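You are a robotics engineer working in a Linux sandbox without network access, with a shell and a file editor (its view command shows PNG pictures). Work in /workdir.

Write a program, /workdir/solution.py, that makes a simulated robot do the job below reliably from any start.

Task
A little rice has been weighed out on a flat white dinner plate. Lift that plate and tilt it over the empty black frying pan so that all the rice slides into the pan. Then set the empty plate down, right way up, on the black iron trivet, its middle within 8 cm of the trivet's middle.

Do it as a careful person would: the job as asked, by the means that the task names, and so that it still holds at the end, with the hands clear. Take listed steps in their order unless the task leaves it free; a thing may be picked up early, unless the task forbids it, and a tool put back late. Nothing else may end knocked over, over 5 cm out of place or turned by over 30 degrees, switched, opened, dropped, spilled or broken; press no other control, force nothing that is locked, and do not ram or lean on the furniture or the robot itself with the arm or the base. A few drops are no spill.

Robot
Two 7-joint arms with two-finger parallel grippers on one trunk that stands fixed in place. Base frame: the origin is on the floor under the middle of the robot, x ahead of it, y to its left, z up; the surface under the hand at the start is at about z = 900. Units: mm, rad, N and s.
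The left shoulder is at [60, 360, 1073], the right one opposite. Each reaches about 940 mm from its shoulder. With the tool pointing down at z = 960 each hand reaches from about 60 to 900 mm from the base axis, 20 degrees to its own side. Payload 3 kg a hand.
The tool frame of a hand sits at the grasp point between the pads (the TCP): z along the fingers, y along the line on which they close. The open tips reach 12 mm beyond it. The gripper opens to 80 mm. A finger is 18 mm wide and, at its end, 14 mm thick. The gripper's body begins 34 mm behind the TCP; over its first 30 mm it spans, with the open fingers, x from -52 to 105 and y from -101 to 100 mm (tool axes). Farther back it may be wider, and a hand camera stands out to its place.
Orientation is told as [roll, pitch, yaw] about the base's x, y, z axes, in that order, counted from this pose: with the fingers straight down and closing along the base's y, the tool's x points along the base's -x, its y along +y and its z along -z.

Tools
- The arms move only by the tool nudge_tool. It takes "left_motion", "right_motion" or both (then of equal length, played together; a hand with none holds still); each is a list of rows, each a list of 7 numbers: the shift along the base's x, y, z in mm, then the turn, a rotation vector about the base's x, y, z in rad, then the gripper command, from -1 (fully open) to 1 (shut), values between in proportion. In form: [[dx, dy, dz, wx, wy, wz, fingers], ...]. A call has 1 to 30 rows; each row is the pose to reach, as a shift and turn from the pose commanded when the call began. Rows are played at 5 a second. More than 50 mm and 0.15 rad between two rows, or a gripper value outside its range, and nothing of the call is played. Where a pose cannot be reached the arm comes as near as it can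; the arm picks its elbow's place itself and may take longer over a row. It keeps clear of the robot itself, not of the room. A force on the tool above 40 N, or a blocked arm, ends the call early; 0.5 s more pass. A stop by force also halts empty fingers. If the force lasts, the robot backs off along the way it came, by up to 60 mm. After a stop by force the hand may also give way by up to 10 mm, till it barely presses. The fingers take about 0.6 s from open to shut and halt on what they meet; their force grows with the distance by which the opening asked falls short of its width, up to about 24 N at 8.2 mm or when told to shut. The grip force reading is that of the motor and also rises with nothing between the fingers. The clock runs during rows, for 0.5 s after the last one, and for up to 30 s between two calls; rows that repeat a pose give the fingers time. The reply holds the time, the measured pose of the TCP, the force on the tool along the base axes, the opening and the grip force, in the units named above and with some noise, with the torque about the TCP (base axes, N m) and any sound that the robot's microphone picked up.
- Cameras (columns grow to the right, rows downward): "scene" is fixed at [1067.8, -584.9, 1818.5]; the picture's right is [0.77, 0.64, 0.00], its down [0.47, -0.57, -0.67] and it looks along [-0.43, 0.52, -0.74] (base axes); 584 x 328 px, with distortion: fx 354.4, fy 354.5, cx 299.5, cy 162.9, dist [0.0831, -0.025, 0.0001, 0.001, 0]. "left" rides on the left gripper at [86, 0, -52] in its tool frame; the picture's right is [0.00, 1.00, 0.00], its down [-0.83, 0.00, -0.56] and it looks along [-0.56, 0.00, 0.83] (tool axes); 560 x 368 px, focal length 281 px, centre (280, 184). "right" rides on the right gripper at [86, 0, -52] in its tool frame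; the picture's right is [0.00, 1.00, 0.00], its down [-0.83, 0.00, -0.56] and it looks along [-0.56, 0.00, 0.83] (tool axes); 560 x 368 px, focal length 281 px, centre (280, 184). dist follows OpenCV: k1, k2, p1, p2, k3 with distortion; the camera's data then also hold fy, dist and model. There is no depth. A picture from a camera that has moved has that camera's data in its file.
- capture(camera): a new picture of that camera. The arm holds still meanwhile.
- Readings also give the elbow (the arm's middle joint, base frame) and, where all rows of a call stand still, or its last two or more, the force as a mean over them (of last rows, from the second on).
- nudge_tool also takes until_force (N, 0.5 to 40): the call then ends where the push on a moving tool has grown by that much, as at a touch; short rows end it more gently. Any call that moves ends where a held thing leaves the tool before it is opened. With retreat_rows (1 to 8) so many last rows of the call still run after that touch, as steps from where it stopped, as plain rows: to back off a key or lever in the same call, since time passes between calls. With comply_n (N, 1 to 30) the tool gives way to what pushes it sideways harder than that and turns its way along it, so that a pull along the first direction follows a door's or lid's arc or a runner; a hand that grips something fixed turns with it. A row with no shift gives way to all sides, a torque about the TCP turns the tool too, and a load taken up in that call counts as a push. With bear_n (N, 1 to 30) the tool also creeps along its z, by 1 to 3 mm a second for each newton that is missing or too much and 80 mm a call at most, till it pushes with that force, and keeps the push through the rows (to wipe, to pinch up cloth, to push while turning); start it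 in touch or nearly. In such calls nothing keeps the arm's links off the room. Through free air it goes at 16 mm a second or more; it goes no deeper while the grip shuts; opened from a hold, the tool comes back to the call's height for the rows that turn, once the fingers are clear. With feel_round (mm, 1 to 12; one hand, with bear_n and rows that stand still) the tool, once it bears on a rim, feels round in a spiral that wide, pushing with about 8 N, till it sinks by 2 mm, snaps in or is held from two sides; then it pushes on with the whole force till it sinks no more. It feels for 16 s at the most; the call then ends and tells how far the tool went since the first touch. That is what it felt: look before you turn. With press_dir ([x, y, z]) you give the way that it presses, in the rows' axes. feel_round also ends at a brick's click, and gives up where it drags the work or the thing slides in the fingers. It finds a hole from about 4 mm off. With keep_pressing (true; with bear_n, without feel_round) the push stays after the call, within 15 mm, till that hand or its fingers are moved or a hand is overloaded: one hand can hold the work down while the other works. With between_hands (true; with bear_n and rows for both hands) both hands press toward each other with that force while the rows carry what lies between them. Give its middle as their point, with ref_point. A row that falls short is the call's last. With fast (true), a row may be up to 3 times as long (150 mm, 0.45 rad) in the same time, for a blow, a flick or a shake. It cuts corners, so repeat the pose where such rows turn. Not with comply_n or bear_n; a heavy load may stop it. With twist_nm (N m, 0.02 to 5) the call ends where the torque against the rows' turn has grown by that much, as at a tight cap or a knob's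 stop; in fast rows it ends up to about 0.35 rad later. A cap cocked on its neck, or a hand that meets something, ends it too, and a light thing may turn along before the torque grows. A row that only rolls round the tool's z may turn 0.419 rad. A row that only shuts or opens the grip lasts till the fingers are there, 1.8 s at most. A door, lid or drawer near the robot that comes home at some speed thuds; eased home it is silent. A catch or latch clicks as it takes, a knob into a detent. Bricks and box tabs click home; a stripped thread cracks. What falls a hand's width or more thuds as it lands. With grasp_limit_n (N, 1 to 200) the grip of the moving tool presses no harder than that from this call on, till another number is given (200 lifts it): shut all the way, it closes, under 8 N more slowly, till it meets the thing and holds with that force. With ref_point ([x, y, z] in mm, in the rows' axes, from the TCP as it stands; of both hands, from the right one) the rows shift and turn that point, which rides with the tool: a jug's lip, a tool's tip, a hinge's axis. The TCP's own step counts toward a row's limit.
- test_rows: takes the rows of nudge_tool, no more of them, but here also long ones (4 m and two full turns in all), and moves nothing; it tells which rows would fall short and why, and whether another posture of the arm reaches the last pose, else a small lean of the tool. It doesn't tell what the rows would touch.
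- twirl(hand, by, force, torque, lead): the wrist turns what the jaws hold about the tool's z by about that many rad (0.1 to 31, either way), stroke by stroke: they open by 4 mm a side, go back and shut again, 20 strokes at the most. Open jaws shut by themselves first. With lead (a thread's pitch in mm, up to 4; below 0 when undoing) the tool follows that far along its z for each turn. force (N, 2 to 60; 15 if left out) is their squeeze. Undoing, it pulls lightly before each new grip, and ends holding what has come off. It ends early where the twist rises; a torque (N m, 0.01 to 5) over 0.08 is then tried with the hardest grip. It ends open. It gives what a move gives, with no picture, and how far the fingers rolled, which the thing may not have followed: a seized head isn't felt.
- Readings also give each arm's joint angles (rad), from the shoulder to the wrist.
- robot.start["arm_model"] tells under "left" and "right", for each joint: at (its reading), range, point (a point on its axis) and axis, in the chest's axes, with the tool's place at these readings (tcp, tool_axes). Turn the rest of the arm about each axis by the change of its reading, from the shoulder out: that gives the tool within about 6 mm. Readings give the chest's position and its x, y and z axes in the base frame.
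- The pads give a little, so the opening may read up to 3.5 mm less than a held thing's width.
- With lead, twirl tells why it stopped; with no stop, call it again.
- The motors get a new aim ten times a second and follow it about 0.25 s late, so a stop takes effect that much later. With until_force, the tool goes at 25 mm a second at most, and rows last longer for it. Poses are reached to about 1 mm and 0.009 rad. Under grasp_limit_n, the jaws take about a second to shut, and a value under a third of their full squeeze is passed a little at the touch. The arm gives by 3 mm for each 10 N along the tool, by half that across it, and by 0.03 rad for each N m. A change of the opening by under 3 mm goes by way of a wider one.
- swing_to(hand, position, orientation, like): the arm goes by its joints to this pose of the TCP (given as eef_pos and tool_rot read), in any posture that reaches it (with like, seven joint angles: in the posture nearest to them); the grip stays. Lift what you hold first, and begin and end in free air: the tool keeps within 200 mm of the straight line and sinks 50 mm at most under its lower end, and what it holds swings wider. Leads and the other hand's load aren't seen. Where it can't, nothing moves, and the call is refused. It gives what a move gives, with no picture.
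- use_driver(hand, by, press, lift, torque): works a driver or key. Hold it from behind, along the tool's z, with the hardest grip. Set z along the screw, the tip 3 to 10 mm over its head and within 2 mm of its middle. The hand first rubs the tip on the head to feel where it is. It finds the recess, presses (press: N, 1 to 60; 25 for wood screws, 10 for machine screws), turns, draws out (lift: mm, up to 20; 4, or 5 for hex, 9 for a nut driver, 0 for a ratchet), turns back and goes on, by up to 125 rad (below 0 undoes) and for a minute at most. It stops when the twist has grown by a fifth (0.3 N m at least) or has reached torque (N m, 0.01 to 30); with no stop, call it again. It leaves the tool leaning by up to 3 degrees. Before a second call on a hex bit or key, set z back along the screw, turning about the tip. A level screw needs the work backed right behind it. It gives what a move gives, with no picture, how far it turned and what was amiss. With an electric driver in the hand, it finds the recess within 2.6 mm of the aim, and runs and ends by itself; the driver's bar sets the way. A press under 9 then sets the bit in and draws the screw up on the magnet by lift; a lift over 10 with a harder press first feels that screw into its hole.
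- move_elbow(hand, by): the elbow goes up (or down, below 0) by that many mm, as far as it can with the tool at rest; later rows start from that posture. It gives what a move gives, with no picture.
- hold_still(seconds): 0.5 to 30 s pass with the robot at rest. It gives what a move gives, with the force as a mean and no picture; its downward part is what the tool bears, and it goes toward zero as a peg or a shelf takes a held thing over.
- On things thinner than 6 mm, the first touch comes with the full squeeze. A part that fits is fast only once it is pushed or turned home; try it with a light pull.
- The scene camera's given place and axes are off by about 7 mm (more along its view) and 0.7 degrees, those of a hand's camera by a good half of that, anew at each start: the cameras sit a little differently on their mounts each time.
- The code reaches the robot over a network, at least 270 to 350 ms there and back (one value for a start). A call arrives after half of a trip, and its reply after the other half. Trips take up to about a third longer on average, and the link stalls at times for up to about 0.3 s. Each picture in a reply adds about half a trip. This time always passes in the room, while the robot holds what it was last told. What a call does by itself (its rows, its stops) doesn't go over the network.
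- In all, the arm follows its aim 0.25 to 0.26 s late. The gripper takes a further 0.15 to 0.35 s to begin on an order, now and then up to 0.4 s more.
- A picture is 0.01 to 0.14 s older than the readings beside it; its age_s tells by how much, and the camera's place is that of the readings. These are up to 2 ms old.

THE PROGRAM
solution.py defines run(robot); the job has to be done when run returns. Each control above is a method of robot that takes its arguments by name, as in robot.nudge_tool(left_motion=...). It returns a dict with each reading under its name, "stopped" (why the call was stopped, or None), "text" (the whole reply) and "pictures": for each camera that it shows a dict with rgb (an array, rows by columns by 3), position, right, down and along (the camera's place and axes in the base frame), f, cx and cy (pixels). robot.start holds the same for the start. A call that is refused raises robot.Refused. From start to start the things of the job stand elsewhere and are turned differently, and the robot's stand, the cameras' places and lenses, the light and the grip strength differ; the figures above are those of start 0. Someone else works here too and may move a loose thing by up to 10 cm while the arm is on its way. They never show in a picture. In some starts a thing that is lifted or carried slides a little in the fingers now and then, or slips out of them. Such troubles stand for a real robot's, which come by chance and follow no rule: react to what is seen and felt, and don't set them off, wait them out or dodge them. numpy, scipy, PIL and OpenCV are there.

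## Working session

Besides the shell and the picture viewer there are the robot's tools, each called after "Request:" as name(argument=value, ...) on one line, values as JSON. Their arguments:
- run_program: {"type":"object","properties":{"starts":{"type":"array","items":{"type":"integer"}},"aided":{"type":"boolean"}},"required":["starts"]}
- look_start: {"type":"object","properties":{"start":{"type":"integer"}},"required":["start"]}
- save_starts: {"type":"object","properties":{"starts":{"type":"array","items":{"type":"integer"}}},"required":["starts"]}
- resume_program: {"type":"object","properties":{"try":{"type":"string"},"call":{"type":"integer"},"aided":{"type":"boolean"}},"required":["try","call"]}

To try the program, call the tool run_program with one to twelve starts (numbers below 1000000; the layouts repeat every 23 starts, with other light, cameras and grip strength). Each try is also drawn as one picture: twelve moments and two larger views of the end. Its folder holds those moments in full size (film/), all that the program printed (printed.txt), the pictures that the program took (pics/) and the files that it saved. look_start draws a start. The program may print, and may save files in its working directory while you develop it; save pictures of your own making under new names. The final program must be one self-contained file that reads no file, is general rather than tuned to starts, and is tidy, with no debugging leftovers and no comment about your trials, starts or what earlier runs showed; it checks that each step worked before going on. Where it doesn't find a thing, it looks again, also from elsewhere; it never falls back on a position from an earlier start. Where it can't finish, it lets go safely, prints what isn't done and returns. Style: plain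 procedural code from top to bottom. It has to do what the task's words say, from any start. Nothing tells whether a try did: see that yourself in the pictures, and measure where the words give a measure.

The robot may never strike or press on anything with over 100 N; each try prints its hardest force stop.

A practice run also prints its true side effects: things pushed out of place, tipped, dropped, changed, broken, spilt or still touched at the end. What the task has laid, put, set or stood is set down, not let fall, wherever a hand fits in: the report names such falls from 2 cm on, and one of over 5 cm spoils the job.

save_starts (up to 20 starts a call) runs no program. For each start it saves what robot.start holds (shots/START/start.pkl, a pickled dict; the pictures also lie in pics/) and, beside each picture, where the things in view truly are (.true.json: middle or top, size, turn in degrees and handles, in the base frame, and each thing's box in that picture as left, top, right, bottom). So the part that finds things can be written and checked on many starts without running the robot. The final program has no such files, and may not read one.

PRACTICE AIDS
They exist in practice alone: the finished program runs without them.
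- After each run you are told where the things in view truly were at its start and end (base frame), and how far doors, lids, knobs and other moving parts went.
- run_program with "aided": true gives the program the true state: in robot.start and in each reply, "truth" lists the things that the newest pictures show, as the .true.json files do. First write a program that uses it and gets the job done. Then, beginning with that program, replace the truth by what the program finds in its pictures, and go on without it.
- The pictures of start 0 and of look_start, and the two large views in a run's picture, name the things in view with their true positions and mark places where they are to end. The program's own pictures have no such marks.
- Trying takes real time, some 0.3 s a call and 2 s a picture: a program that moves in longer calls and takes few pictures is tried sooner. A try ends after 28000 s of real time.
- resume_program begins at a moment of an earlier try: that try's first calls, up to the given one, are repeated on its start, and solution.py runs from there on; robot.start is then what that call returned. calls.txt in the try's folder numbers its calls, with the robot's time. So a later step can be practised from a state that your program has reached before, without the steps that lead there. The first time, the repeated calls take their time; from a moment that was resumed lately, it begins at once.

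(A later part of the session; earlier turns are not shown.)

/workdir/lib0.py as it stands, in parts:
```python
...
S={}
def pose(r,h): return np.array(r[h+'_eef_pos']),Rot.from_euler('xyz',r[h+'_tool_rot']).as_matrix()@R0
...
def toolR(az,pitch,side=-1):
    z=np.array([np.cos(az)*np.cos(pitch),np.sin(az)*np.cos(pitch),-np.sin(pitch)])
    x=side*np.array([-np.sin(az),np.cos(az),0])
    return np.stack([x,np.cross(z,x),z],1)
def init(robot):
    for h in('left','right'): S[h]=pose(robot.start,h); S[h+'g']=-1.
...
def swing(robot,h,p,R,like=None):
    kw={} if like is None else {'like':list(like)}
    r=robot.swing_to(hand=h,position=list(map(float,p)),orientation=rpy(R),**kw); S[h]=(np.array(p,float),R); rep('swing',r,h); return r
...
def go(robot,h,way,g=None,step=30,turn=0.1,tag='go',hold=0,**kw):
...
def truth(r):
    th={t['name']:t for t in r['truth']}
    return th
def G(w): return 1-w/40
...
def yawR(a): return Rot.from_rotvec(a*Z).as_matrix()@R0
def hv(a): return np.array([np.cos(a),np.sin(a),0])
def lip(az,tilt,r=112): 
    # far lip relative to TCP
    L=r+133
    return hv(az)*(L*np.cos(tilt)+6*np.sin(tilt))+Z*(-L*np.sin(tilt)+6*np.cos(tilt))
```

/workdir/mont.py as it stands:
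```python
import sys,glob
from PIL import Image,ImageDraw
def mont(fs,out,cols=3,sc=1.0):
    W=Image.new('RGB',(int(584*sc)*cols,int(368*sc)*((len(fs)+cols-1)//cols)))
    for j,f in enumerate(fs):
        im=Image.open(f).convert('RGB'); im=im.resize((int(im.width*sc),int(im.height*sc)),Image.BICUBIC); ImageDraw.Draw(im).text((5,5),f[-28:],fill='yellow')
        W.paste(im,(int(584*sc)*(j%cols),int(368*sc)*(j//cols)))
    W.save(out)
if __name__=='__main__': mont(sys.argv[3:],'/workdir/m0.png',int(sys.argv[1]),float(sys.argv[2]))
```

View /workdir/m1.png

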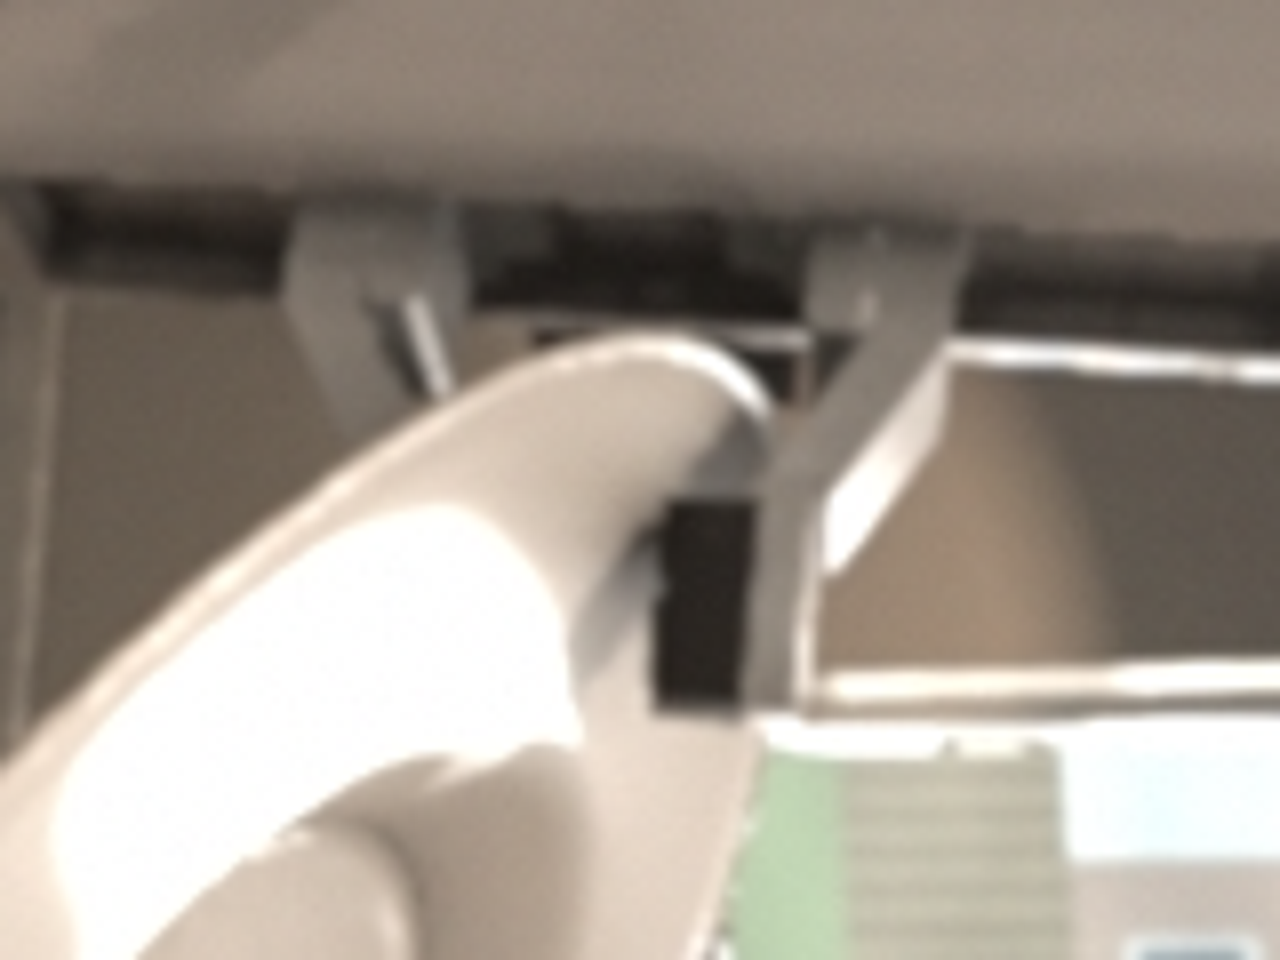

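```bash
cd /workdir; cat >> lib0.py <<'E'
def rep(tag,r,h='left'):
    p,R=pose(r,h); pit=np.degrees(np.arctan2(-R[2,2],-R[2,1]))
    s=f"{tag} t{r['clock']} p{p.round(0)} pit {pit:.1f} Fz {r[h+'_ft_force'][2]} T {np.array(r[h+'_ft_torque'])@R} w {r[h+'_grip_width']} f {r[h+'_gripper_force']} q{np.array(r[h+'_joint angles'])}"
    for t in r.get('truth',[]):
        if t['name']=='dinner plate' and h=='left':
            d=(np.array(t['centre'])-p)@R
            s+=f" | tilt {t['tilt']} dist {np.linalg.norm(d):.1f} droop {np.degrees(np.arctan2(d[1],d[2]))+8:.1f} side {d[0]:.0f}"
    print(s)
    extra=[l for l in r['text'].split('\n') if not l.startswith(('left_','right_','chest','clock')) and 'allow a turn' not in l]
    if extra: print('      ',extra)
def tipTCP(A,R,w):
    return A-R[:,1]*w/2-11.5*R[:,2]
E
cat > e5.py <<'E'
def run(robot):
    init(robot)
    th=truth(robot.start); t=th['dinner plate']; o=np.array(t['centre'][:2]+[0.]); az=np.radians(t['yaw']+90); n=hv(az); u=np.cross(Z,n)
    t=th['frying pan']; pan=np.array(t['centre'][:2]+[0.])-88*hv(np.radians(t['yaw'])); ap=np.radians(-95)
    swing(robot,'right',pan+270*hv(np.radians(-70))+1290*Z,yawR(np.radians(110)))
    R=toolR(az,0.21)
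    swing(robot,'left',o-200*n+1080*Z,R,like=[0.08,0.18,0.07,2.51,2.38,1.,-1.27])
    g=o-116*n+942.8*Z
    go(robot,'left',[(g-50*R[:,2],R)],g=G(16))
    go(robot,'left',[(g,R)],step=5,until_force=4,hold=2)
    go(robot,'left',[(g,R)],g=1,hold=2)
    d=-42*n+18*u; o=o+d
    go(robot,'left',[(g+d,R)],step=6,hold=2)
    go(robot,'left',[(g+d-2*Z,R)],g=G(26),hold=2)
    R=toolR(az,np.radians(-22))
    go(robot,'left',[(tipTCP(o-104*n+928*Z,R,26),R)],step=6,turn=.06,hold=1)
    go(robot,'left',[(tipTCP(o-94*n+925*Z,R,26),R)],step=3,until_force=3,hold=2)
    robot.capture(camera='left')
    g=S['left'][0]
    go(robot,'left',[(g,R)],g=1,hold=4,tag='shut')
    robot.capture(camera='left');robot.capture(camera='right')
    for k in (10,20,40):
        go(robot,'left',[(g+k*Z,R)],step=4,hold=3)
    R=toolR(az,np.radians(-15))
    go(robot,'left',[(g+160*Z,R)],step=10,turn=.02,hold=3)
    rep('hold',robot.hold_still(seconds=5))
    L=pan-20*hv(ap)
    go(robot,'left',[(L+1070*Z-lip(ap,.15,104),toolR(ap,np.radians(-15)))],step=10,turn=.03,hold=2)
    robot.capture(camera='right')
    for p,t,h in [(-5,20,1020),(5,30,980),(15,40,960),(25,50,950),(35,55,945),(45,57,945),(55,59,945),(65,61,945),(72,64,945),(79,68,945),(86,74,945)]:
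        t=np.radians(t)
        go(robot,'left',[(L+h*Z-lip(ap,t,104),toolR(ap,np.radians(p)))],step=10,turn=.025,hold=4)
        robot.capture(camera='right')
    for p,t,h in [(70,58,960),(55,45,980),(40,38,1000),(25,30,1020),(10,22,1040),(0,15,1060),(-10,5,1080)]:
        t=np.radians(t)
        go(robot,'left',[(L+h*Z-lip(ap,t,104),toolR(ap,np.radians(p)))],step=15,turn=.04,hold=3)
    robot.capture(camera='right')
    rep('hold',robot.hold_still(seconds=5))
    go(robot,'left',[(o-110*n+1100*Z,toolR(az,np.radians(-10)))],step=10,turn=.03,hold=2)
    rep('hold',robot.hold_still(seconds=5))
    robot.capture(camera='right')
E
cat lib0.py e5.py > solution.py
```

```text
(no output)
```

Request:
run_program(starts=[0], aided=true)

```text
start 0: the program ran to its end; ended at 134 s after 56 calls; force stops 0; side effects: dinner plate was dropped, not set down; picture: runs/007_start0/film.png
truly, at the start (base frame, mm): dinner plate middle [663.0, 115.0, 930.0], turned -135.0 degrees; frying pan middle [543.0, -246.0, 943.0], turned -45.0 degrees; trivet top [870.0, 347.0, 918.0], turned 92.0 degrees; kitchen scale middle [651.0, 127.0, 909.0], turned -135.0 degrees
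truly, at the end (base frame, mm): dinner plate middle [481.0, -4.0, 945.0], turned 174.0 degrees; frying pan middle [543.0, -246.0, 943.0], turned -45.0 degrees; trivet top [870.0, 347.0, 918.0], turned 92.0 degrees; kitchen scale tare button middle [553.0, 152.0, 919.0], slid to -0.0 (shut 0.0, open 2.0); kitchen scale middle [652.0, 129.0, 909.0], turned -136.0 degrees; trivet middle [870.0, 347.0, 909.0], turned 92.0 degrees; chilli middle [785.0, -106.0, 939.0], turned 25.0 degrees
truly, parts that move: left crockery cupboard door turns from 0 (shut) to 108 (open) degrees: 0 at the start, 0 to 0 on the way, 0 at the end; kitchen scale tare button slides from 0 (shut) to 2 (open) mm: -0 at the start, -0 to -0 on the way, -0 at the end
  2.08  0.71  0.93  0.15] | tilt 51 dist 120.7 droop 8.2 side 2
go t82.7 p[ 493.  -44. 1149.] pit 64.6 Fz -5.5 T [-0.39 -0.05  0.  ] w 2.5 f 24.3 q[ 0.2  -0.04  0.46  2.    0.47  0.98  0.35] | tilt 56 dist 121.1 droop 4.3 side 1
go t85.9 p[ 493.  -55. 1156.] pit 71.7 Fz -5.6 T [-0.26  0.03  0.01] w 2.5 f 23.9 q[0.22 0.01 0.48 1.9  0.29 1.07 0.49] | tilt 63 dist 120.8 droop 4.2 side 2
go t89.1 p[ 491.  -69. 1163.] pit 79.0 Fz -6.4 T [-0.16 -0.02 -0.01] w 2.5 f 24.0 q[0.26 0.08 0.5  1.78 0.12 1.18 0.63] | tilt 71 dist 120.6 droop 4.2 side 1
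go t92.4 p[ 489.  -93. 1171.] pit 86.0 Fz -5.8 T [-0.06 -0.07 -0.01] w 2.4 f 24.4 q[ 0.33  0.19  0.52  1.61 -0.04  1.32  0.76] | tilt 77 dist 120.7 droop 4.2 side 1
go t95.8 p[ 494.  -34. 1158.] pit 70.0 Fz -6.7 T [-0.24 -0.01  0.03] w 1.9 f 24.0 q[ 0.2  -0.04  0.45  1.95  0.36  1.06  0.41] | tilt 62 dist 126.9 droop 5.0 side 2
go t98.7 p[ 498.    8. 1144.] pit 55.1 Fz -5.7 T [-0.48 -0.01  0.02] w 2.1 f 24.2 q[ 0.17 -0.14  0.35  2.14  0.73  0.98  0.07] | tilt 48 dist 126.4 droop 5.7 side 2
go t101.6 p[ 500.   26. 1141.] pit 40.3 Fz -6.2 T [-0.47  0.   -0.  ] w 5.4 f 23.5 q[ 0.17 -0.16  0.27  2.22  1.06  1.02 -0.21] | tilt 43 dist 126.8 droop 15.3 side 2
go t104.5 p[ 501.   43. 1133.] pit 25.0 Fz -5.5 T [-0.61 -0.03 -0.01] w 6.7 f 24.6 q[ 0.16 -0.14  0.18  2.29  1.34  1.15 -0.47] | tilt 32 dist 126.9 droop 19.6 side 1
go t107.2 p[ 502.   58. 1124.] pit 10.2 Fz 0.3 T [ 0.01  0.01 -0.01] w 0.0 f 16.9 q[ 0.13 -0.09  0.12  2.35  1.55  1.33 -0.67] | tilt 25 dist 190.7 droop 68.4 side 16
       ['stopped in row 10 (left hand): the held thing left the tool; the commanded pose is now the measured one']
go t109.7 p[ 503.   65. 1115.] pit 0.1 Fz -0.4 T [-0.04  0.03 -0.03] w 0.0 f 16.7 q[ 0.12 -0.01  0.09  2.37  1.65  1.49 -0.79] | tilt 25 dist 185.2 droop 75.3 side 16
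go t112.2 p[ 503.   72. 1095.] pit -9.6 Fz 0.0 T [-0.02  0.02  0.  ] w 0.0 f 16.6 q[ 0.09  0.09  0.07  2.38  1.73  1.65 -0.91] | tilt 25 dist 169.2 droop 80.3 side 15
hold t118.6 p[ 503.   72. 1095.] pit -9.6 Fz -0.7 T [-0.    0.01  0.05] w 0.0 f 16.6 q[ 0.09  0.09  0.07  2.38  1.73  1.65 -0.91] | tilt 25 dist 169.2 droop 80.3 side 15
go t126.8 p[ 569.  234. 1100.] pit -10.1 Fz 0.1 T [ 0.    0.02 -0.02] w 0.0 f 17.0 q[ 0.01 -0.16 -0.01  2.66  2.32  1.29 -1.11] | tilt 25 dist 297.9 droop 73.5 side 230
hold t132.8 p[ 569.  234. 1100.] pit -10.1 Fz 0.4 T [-0.01 -0.02 -0.02] w 0.0 f 16.8 q[ 0.01 -0.16 -0.01  2.66  2.32  1.29 -1.11] | tilt 25 dist 297.9 droop 73.5 side 230
```

```bash
cd /workdir; d=$(ls -d runs/* | tail -1); cat $d/printed.txt; python3 mont.py 4 .8 $(ls $d/pics/*.png | tail -n +4)
```

```text
swing t4.2 p[ 573. -438. 1290.] pit 90.0 Fz 1.1 T [ 0.06  0.01 -0.01] w 79.9 f 0.1 q[ 0.14 -0.1  -0.27  1.62 -0.03  1.62 -2.05]
swing t8.1 p[ 521.  257. 1080.] pit 12.2 Fz -0.4 T [ 0.01 -0.01 -0.01] w 80.2 f 0.0 q[ 0.02 -0.39  0.01  2.73  2.05  0.85 -0.85] | tilt 0 dist 250.2 droop 32.5 side -1
go t9.9 p[548. 230. 953.] pit 12.0 Fz -0.2 T [-0.04 -0.04 -0.02] w 16.1 f 0.0 q[ 0.03  0.04  0.03  2.65  2.28  1.04 -1.23] | tilt 0 dist 164.9 droop 3.9 side -1
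go t13.2 p[581. 197. 943.] pit 12.2 Fz -0.8 T [-0.01  0.03  0.01] w 16.1 f 0.0 q[ 0.07  0.15  0.07  2.53  2.36  0.99 -1.25] | tilt 0 dist 116.6 droop 2.3 side -0
go t15.2 p[581. 197. 943.] pit 12.3 Fz 0.4 T [-0.07  0.   -0.01] w 2.6 f 23.9 q[ 0.07  0.15  0.07  2.53  2.36  0.99 -1.25] | tilt 1 dist 116.8 droop 1.5 side -0
go t18.0 p[564. 240. 942.] pit 12.2 Fz 0.2 T [-0.05  0.05 -0.04] w 2.5 f 23.9 q[ 0.02  0.1   0.01  2.6   2.25  1.05 -1.23] | tilt 1 dist 117.0 droop 1.2 side 0
go t19.5 p[564. 240. 940.] pit 12.2 Fz -0.1 T [-0.01 -0.03  0.03] w 26.3 f 0.1 q[ 0.02  0.1   0.01  2.6   2.27  1.05 -1.23] | tilt 0 dist 117.0 droop 1.0 side 1
go t22.5 p[562. 241. 936.] pit -21.9 Fz 0.0 T [-0.01  0.02  0.03] w 26.3 f 0.0 q[-0.11  0.48  0.    2.56  2.28  1.89 -1.49] | tilt 0 dist 119.6 droop 33.0 side 0
go t24.6 p[568. 234. 932.] pit -21.8 Fz 0.6 T [0.01 0.   0.01] w 26.3 f 0.1 q[-0.1   0.5   0.02  2.54  2.3   1.88 -1.49] | tilt 0 dist 109.7 droop 30.8 side 0
shut t27.7 p[568. 235. 932.] pit -21.0 Fz 0.2 T [-0.5  -0.    0.03] w 10.4 f 24.1 q[-0.1   0.49  0.01  2.54  2.3   1.86 -1.49] | tilt 8 dist 111.8 droop 24.9 side 1
go t30.9 p[568. 235. 942.] pit -21.7 Fz -5.4 T [-0.69  0.04  0.  ] w 10.4 f 23.8 q[-0.1   0.47  0.02  2.55  2.31  1.86 -1.48] | tilt 8 dist 111.3 droop 24.8 side 0
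go t33.0 p[569. 235. 952.] pit -21.7 Fz -6.0 T [-0.72  0.04  0.03] w 10.4 f 24.6 q[-0.1   0.43  0.02  2.57  2.31  1.85 -1.46] | tilt 8 dist 111.9 droop 24.8 side 1
go t35.5 p[568. 235. 972.] pit -21.7 Fz -6.8 T [-0.68 -0.   -0.03] w 10.4 f 24.1 q[-0.1   0.36  0.03  2.59  2.33  1.82 -1.43] | tilt 8 dist 111.3 droop 25.2 side 0
go t39.3 p[ 569.  235. 1092.] pit -15.3 Fz -6.6 T [-0.69 -0.02  0.03] w 11.7 f 24.1 q[-0.08 -0.09  0.06  2.67  2.36  1.44 -1.16] | tilt 3 dist 113.9 droop 29.3 side 1
hold t45.2 p[ 569.  235. 1092.] pit -15.3 Fz -5.8 T [-0.69  0.02  0.03] w 11.7 f 24.1 q[-0.08 -0.09  0.06  2.67  2.36  1.44 -1.16] | tilt 3 dist 113.9 droop 29.4 side 1
go t53.3 p[ 502.   71. 1099.] pit -15.0 Fz -5.6 T [-0.74 -0.03 -0.01] w 13.4 f 24.1 q[ 0.02  0.13  0.15  2.38  1.78  1.72 -0.93] | tilt 8 dist 118.3 droop 34.0 side 1
go t57.0 p[ 502.   61. 1095.] pit -5.1 Fz -6.2 T [-0.69 -0.01 -0.  ] w 13.4 f 23.9 q[ 0.04  0.06  0.16  2.38  1.71  1.56 -0.87] | tilt 17 dist 118.1 droop 33.9 side 1
go t60.7 p[ 500.   44. 1092.] pit 5.1 Fz -6.7 T [-0.63 -0.02 -0.02] w 13.1 f 23.6 q[ 0.08  0.    0.19  2.36  1.64  1.38 -0.79] | tilt 27 dist 118.4 droop 33.0 side 1
go t64.4 p[ 499.   21. 1107.] pit 15.0 Fz -6.2 T [-0.55  0.    0.  ] w 13.0 f 24.6 q[ 0.13 -0.06  0.24  2.32  1.55  1.2  -0.65] | tilt 36 dist 118.3 droop 32.4 side 2
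go t68.1 p[ 496.   -8. 1127.] pit 24.8 Fz -6.0 T [-0.53  0.02  0.02] w 10.8 f 24.0 q[ 0.17 -0.1   0.29  2.25  1.41  1.05 -0.46] | tilt 41 dist 118.9 droop 27.7 side 1
go t71.8 p[ 495.  -24. 1135.] pit 34.9 Fz -6.8 T [-0.47  0.03  0.01] w 8.9 f 24.0 q[ 0.19 -0.1   0.35  2.2   1.2   0.95 -0.27] | tilt 46 dist 119.9 droop 22.7 side 1
go t75.4 p[ 495.  -31. 1141.] pit 45.1 Fz -6.5 T [-0.46 -0.01  0.01] w 6.3 f 24.1 q[ 0.19 -0.1   0.38  2.14  0.96  0.92 -0.05] | tilt 49 dist 120.2 droop 16.5 side 2
go t79.0 p[ 494.  -38. 1145.] pit 54.9 Fz -6.8 T [-0.43 -0.04  0.  ] w 3.4 f 24.7 q[ 0.19 -0.08  0.42  2.08  0.71  0.93  0.15] | tilt 51 dist 120.7 droop 8.2 side 2
go t82.7 p[ 493.  -44. 1149.] pit 64.6 Fz -5.5 T [-0.39 -0.05  0.  ] w 2.5 f 24.3 q[ 0.2  -0.04  0.46  2.    0.47  0.98  0.35] | tilt 56 dist 121.1 droop 4.3 side 1
go t85.9 p[ 493.  -55. 1156.] pit 71.7 Fz -5.6 T [-0.26  0.03  0.01] w 2.5 f 23.9 q[0.22 0.01 0.48 1.9  0.29 1.07 0.49] | tilt 63 dist 120.8 droop 4.2 side 2
go t89.1 p[ 491.  -69. 1163.] pit 79.0 Fz -6.4 T [-0.16 -0.02 -0.01] w 2.5 f 24.0 q[0.26 0.08 0.5  1.78 0.12 1.18 0.63] | tilt 71 dist 120.6 droop 4.2 side 1
go t92.4 p[ 489.  -93. 1171.] pit 86.0 Fz -5.8 T [-0.06 -0.07 -0.01] w 2.4 f 24.4 q[ 0.33  0.19  0.52  1.61 -0.04  1.32  0.76] | tilt 77 dist 120.7 droop 4.2 side 1
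go t95.8 p[ 494.  -34. 1158.] pit 70.0 Fz -6.7 T [-0.24 -0.01  0.03] w 1.9 f 24.0 q[ 0.2  -0.04  0.45  1.95  0.36  1.06  0.41] | tilt 62 dist 126.9 droop 5.0 side 2
go t98.7 p[ 498.    8. 1144.] pit 55.1 Fz -5.7 T [-0.48 -0.01  0.02] w 2.1 f 24.2 q[ 0.17 -0.14  0.35  2.14  0.73  0.98  0.07] | tilt 48 dist 126.4 droop 5.7 side 2
go t101.6 p[ 500.   26. 1141.] pit 40.3 Fz -6.2 T [-0.47  0.   -0.  ] w 5.4 f 23.5 q[ 0.17 -0.16  0.27  2.22  1.06  1.02 -0.21] | tilt 43 dist 126.8 droop 15.3 side 2
go t104.5 p[ 501.   43. 1133.] pit 25.0 Fz -5.5 T [-0.61 -0.03 -0.01] w 6.7 f 24.6 q[ 0.16 -0.14  0.18  2.29  1.34  1.15 -0.47] | tilt 32 dist 126.9 droop 19.6 side 1
go t107.2 p[ 502.   58. 1124.] pit 10.2 Fz 0.3 T [ 0.01  0.01 -0.01] w 0.0 f 16.9 q[ 0.13 -0.09  0.12  2.35  1.55  1.33 -0.67] | tilt 25 dist 190.7 droop 68.4 side 16
       ['stopped in row 10 (left hand): the held thing left the tool; the commanded pose is now the measured one']
go t109.7 p[ 503.   65. 1115.] pit 0.1 Fz -0.4 T [-0.04  0.03 -0.03] w 0.0 f 16.7 q[ 0.12 -0.01  0.09  2.37  1.65  1.49 -0.79] | tilt 25 dist 185.2 droop 75.3 side 16
go t112.2 p[ 503.   72. 1095.] pit -9.6 Fz 0.0 T [-0.02  0.02  0.  ] w 0.0 f 16.6 q[ 0.09  0.09  0.07  2.38  1.73  1.65 -0.91] | tilt 25 dist 169.2 droop 80.3 side 15
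hold t118.6 p[ 503.   72. 1095.] pit -9.6 Fz -0.7 T [-0.    0.01  0.05] w 0.0 f 16.6 q[ 0.09  0.09  0.07  2.38  1.73  1.65 -0.91] | tilt 25 dist 169.2 droop 80.3 side 15
go t126.8 p[ 569.  234. 1100.] pit -10.1 Fz 0.1 T [ 0.    0.02 -0.02] w 0.0 f 17.0 q[ 0.01 -0.16 -0.01  2.66  2.32  1.29 -1.11] | tilt 25 dist 297.9 droop 73.5 side 230
hold t132.8 p[ 569.  234. 1100.] pit -10.1 Fz 0.4 T [-0.01 -0.02 -0.02] w 0.0 f 16.8 q[ 0.01 -0.16 -0.01  2.66  2.32  1.29 -1.11] | tilt 25 dist 297.9 droop 73.5 side 230
```

View /workdir/m0.png

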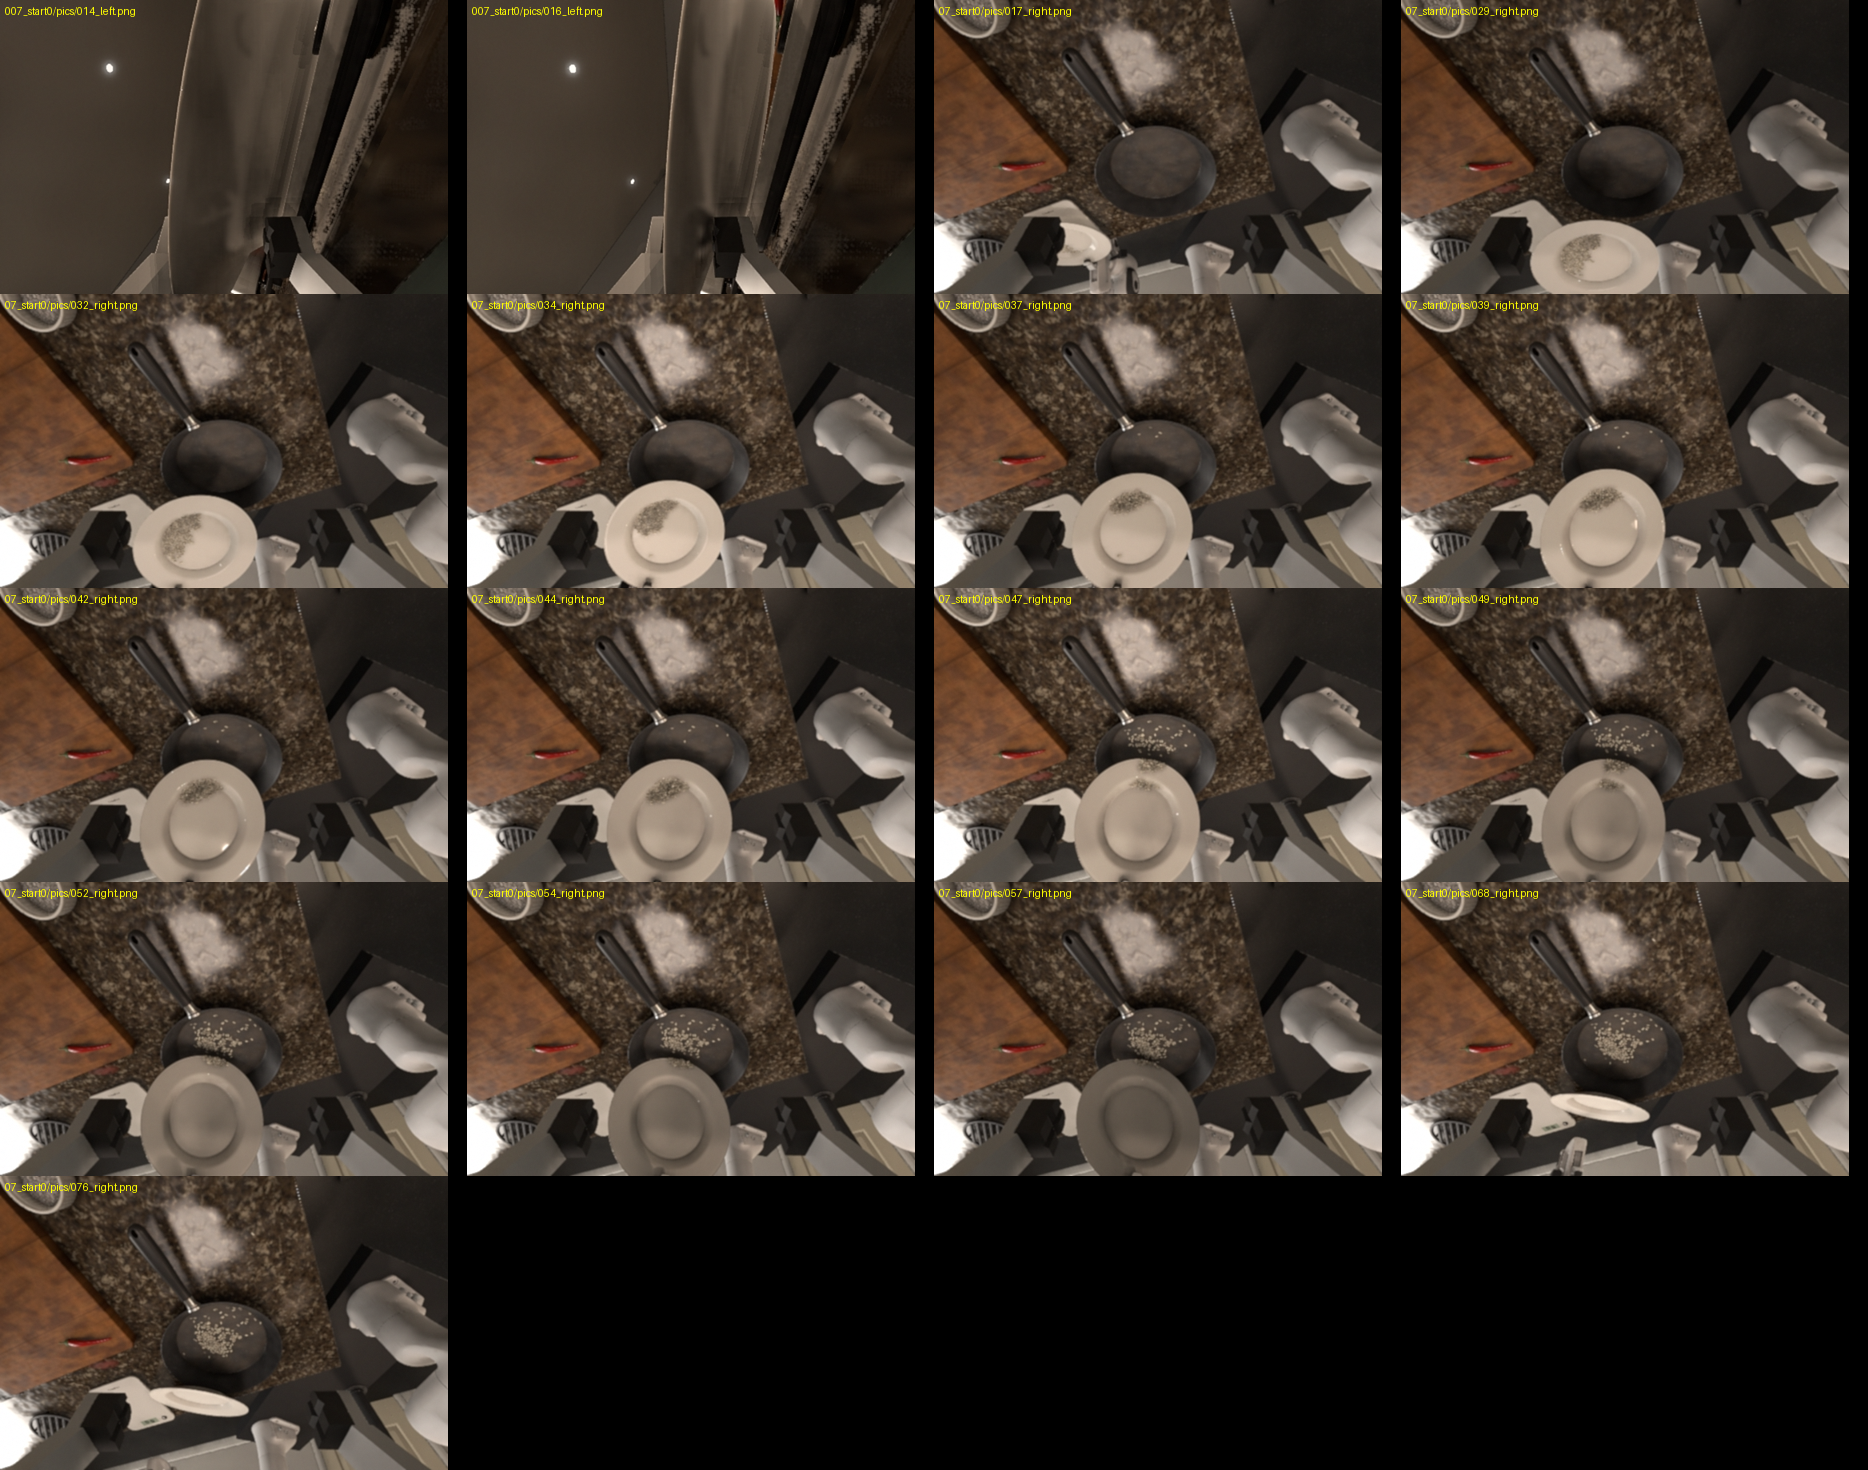

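```bash
cd /workdir; cat >> lib0.py <<'E'
rr=np.arange(70,133.1,.5)
TOP=np.interp(rr,[70,77,88,92,97,133],[922,922,930.5,934,936,943])
BOT=np.interp(rr,[70,80,85,90,95,100,110,120,133],[918,918,923,928,930.8,932.5,934.7,936.8,939.5])
def seat(pitch,edge):
    a=np.array([np.cos(pitch),-np.sin(pitch)]); b=np.array([np.sin(pitch),np.cos(pitch)])
    E=np.array([-133,941.3]); t=E-edge*a
    up=np.c_[-rr,TOP]-t; lo=np.c_[-rr,BOT]-t
    hi=(up@b)[(up@a>-5.5)&(up@a<11.5)].max(); low=(lo@b)[(lo@a>-5.5)&(lo@a<11.5)].min()
    return t+b*(hi+low)/2,hi-low
def where(r,name):
    return [t for t in r['truth'] if t['name']==name and 'centre' in t][0]
E
cat > e6.py <<'E'
def run(robot):
    init(robot)
    th=truth(robot.start); t=th['dinner plate']; o=np.array(t['centre'][:2]+[0.]); az=np.radians(t['yaw']+90); n=hv(az); u=np.cross(Z,n)
    R=toolR(az,0.21)
    r=swing(robot,'left',o-200*n+1080*Z,R,like=[0.08,0.18,0.07,2.51,2.38,1.,-1.27])
    r=robot.capture(camera='left')
    o=np.array(where(r,'dinner plate')['centre'][:2]+[0.]); o0=o.copy()
    g=o-116*n+942.8*Z
    go(robot,'left',[(g-50*R[:,2],R)],g=G(16))
    go(robot,'left',[(g,R)],step=5,until_force=4,hold=2)
    go(robot,'left',[(g,R)],g=1,hold=2)
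    d=-46*n+21*u; home=o+d
    go(robot,'left',[(g+d,R)],step=6,hold=2)
    r=go(robot,'left',[(g+d-2*Z,R)],g=G(20),hold=2)
    for pitch in (12,3,-6):
        print('=== pitch',pitch)
        o=np.array(where(r,'dinner plate')['centre'][:2]+[0.]); print('off',(o-o0)@u,(o-o0)@n,where(r,'kitchen scale')['centre'])
        R=toolR(az,np.radians(pitch)); t,w=seat(np.radians(pitch),-32); g=o+t[0]*n+t[1]*Z; print(t,w)
        go(robot,'left',[(g-10*R[:,2]+2*Z,R)],g=G(w+9),step=6,turn=.06,hold=1)
        go(robot,'left',[(g,R)],step=3,until_force=3,hold=1)
        go(robot,'left',[(g,R)],g=1,hold=3,tag='shut')
        if pitch==3: robot.capture(camera='left')
        R1=toolR(az,np.radians(pitch/2-6)); R2=toolR(az,np.radians(-8))
        go(robot,'left',[(g+40*Z,R1)],step=6,turn=.03,hold=1)
        go(robot,'left',[(g+90*Z,R2)],step=10,turn=.03,hold=1)
        for k in (-80,0,-80,0):
            r=go(robot,'left',[(g+90*Z+k*u,R2)],step=12,hold=1)
        c=np.array(where(r,'dinner plate')['centre'][:2]+[0.]); g=g+home-c
        go(robot,'left',[(g+40*Z,R1),(g+5*Z,R)],step=8,turn=.03,hold=1)
        r=go(robot,'left',[(g,R)],g=G(22),hold=3)
E
cat lib0.py e6.py > solution.py
```

```text
(no output)
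```

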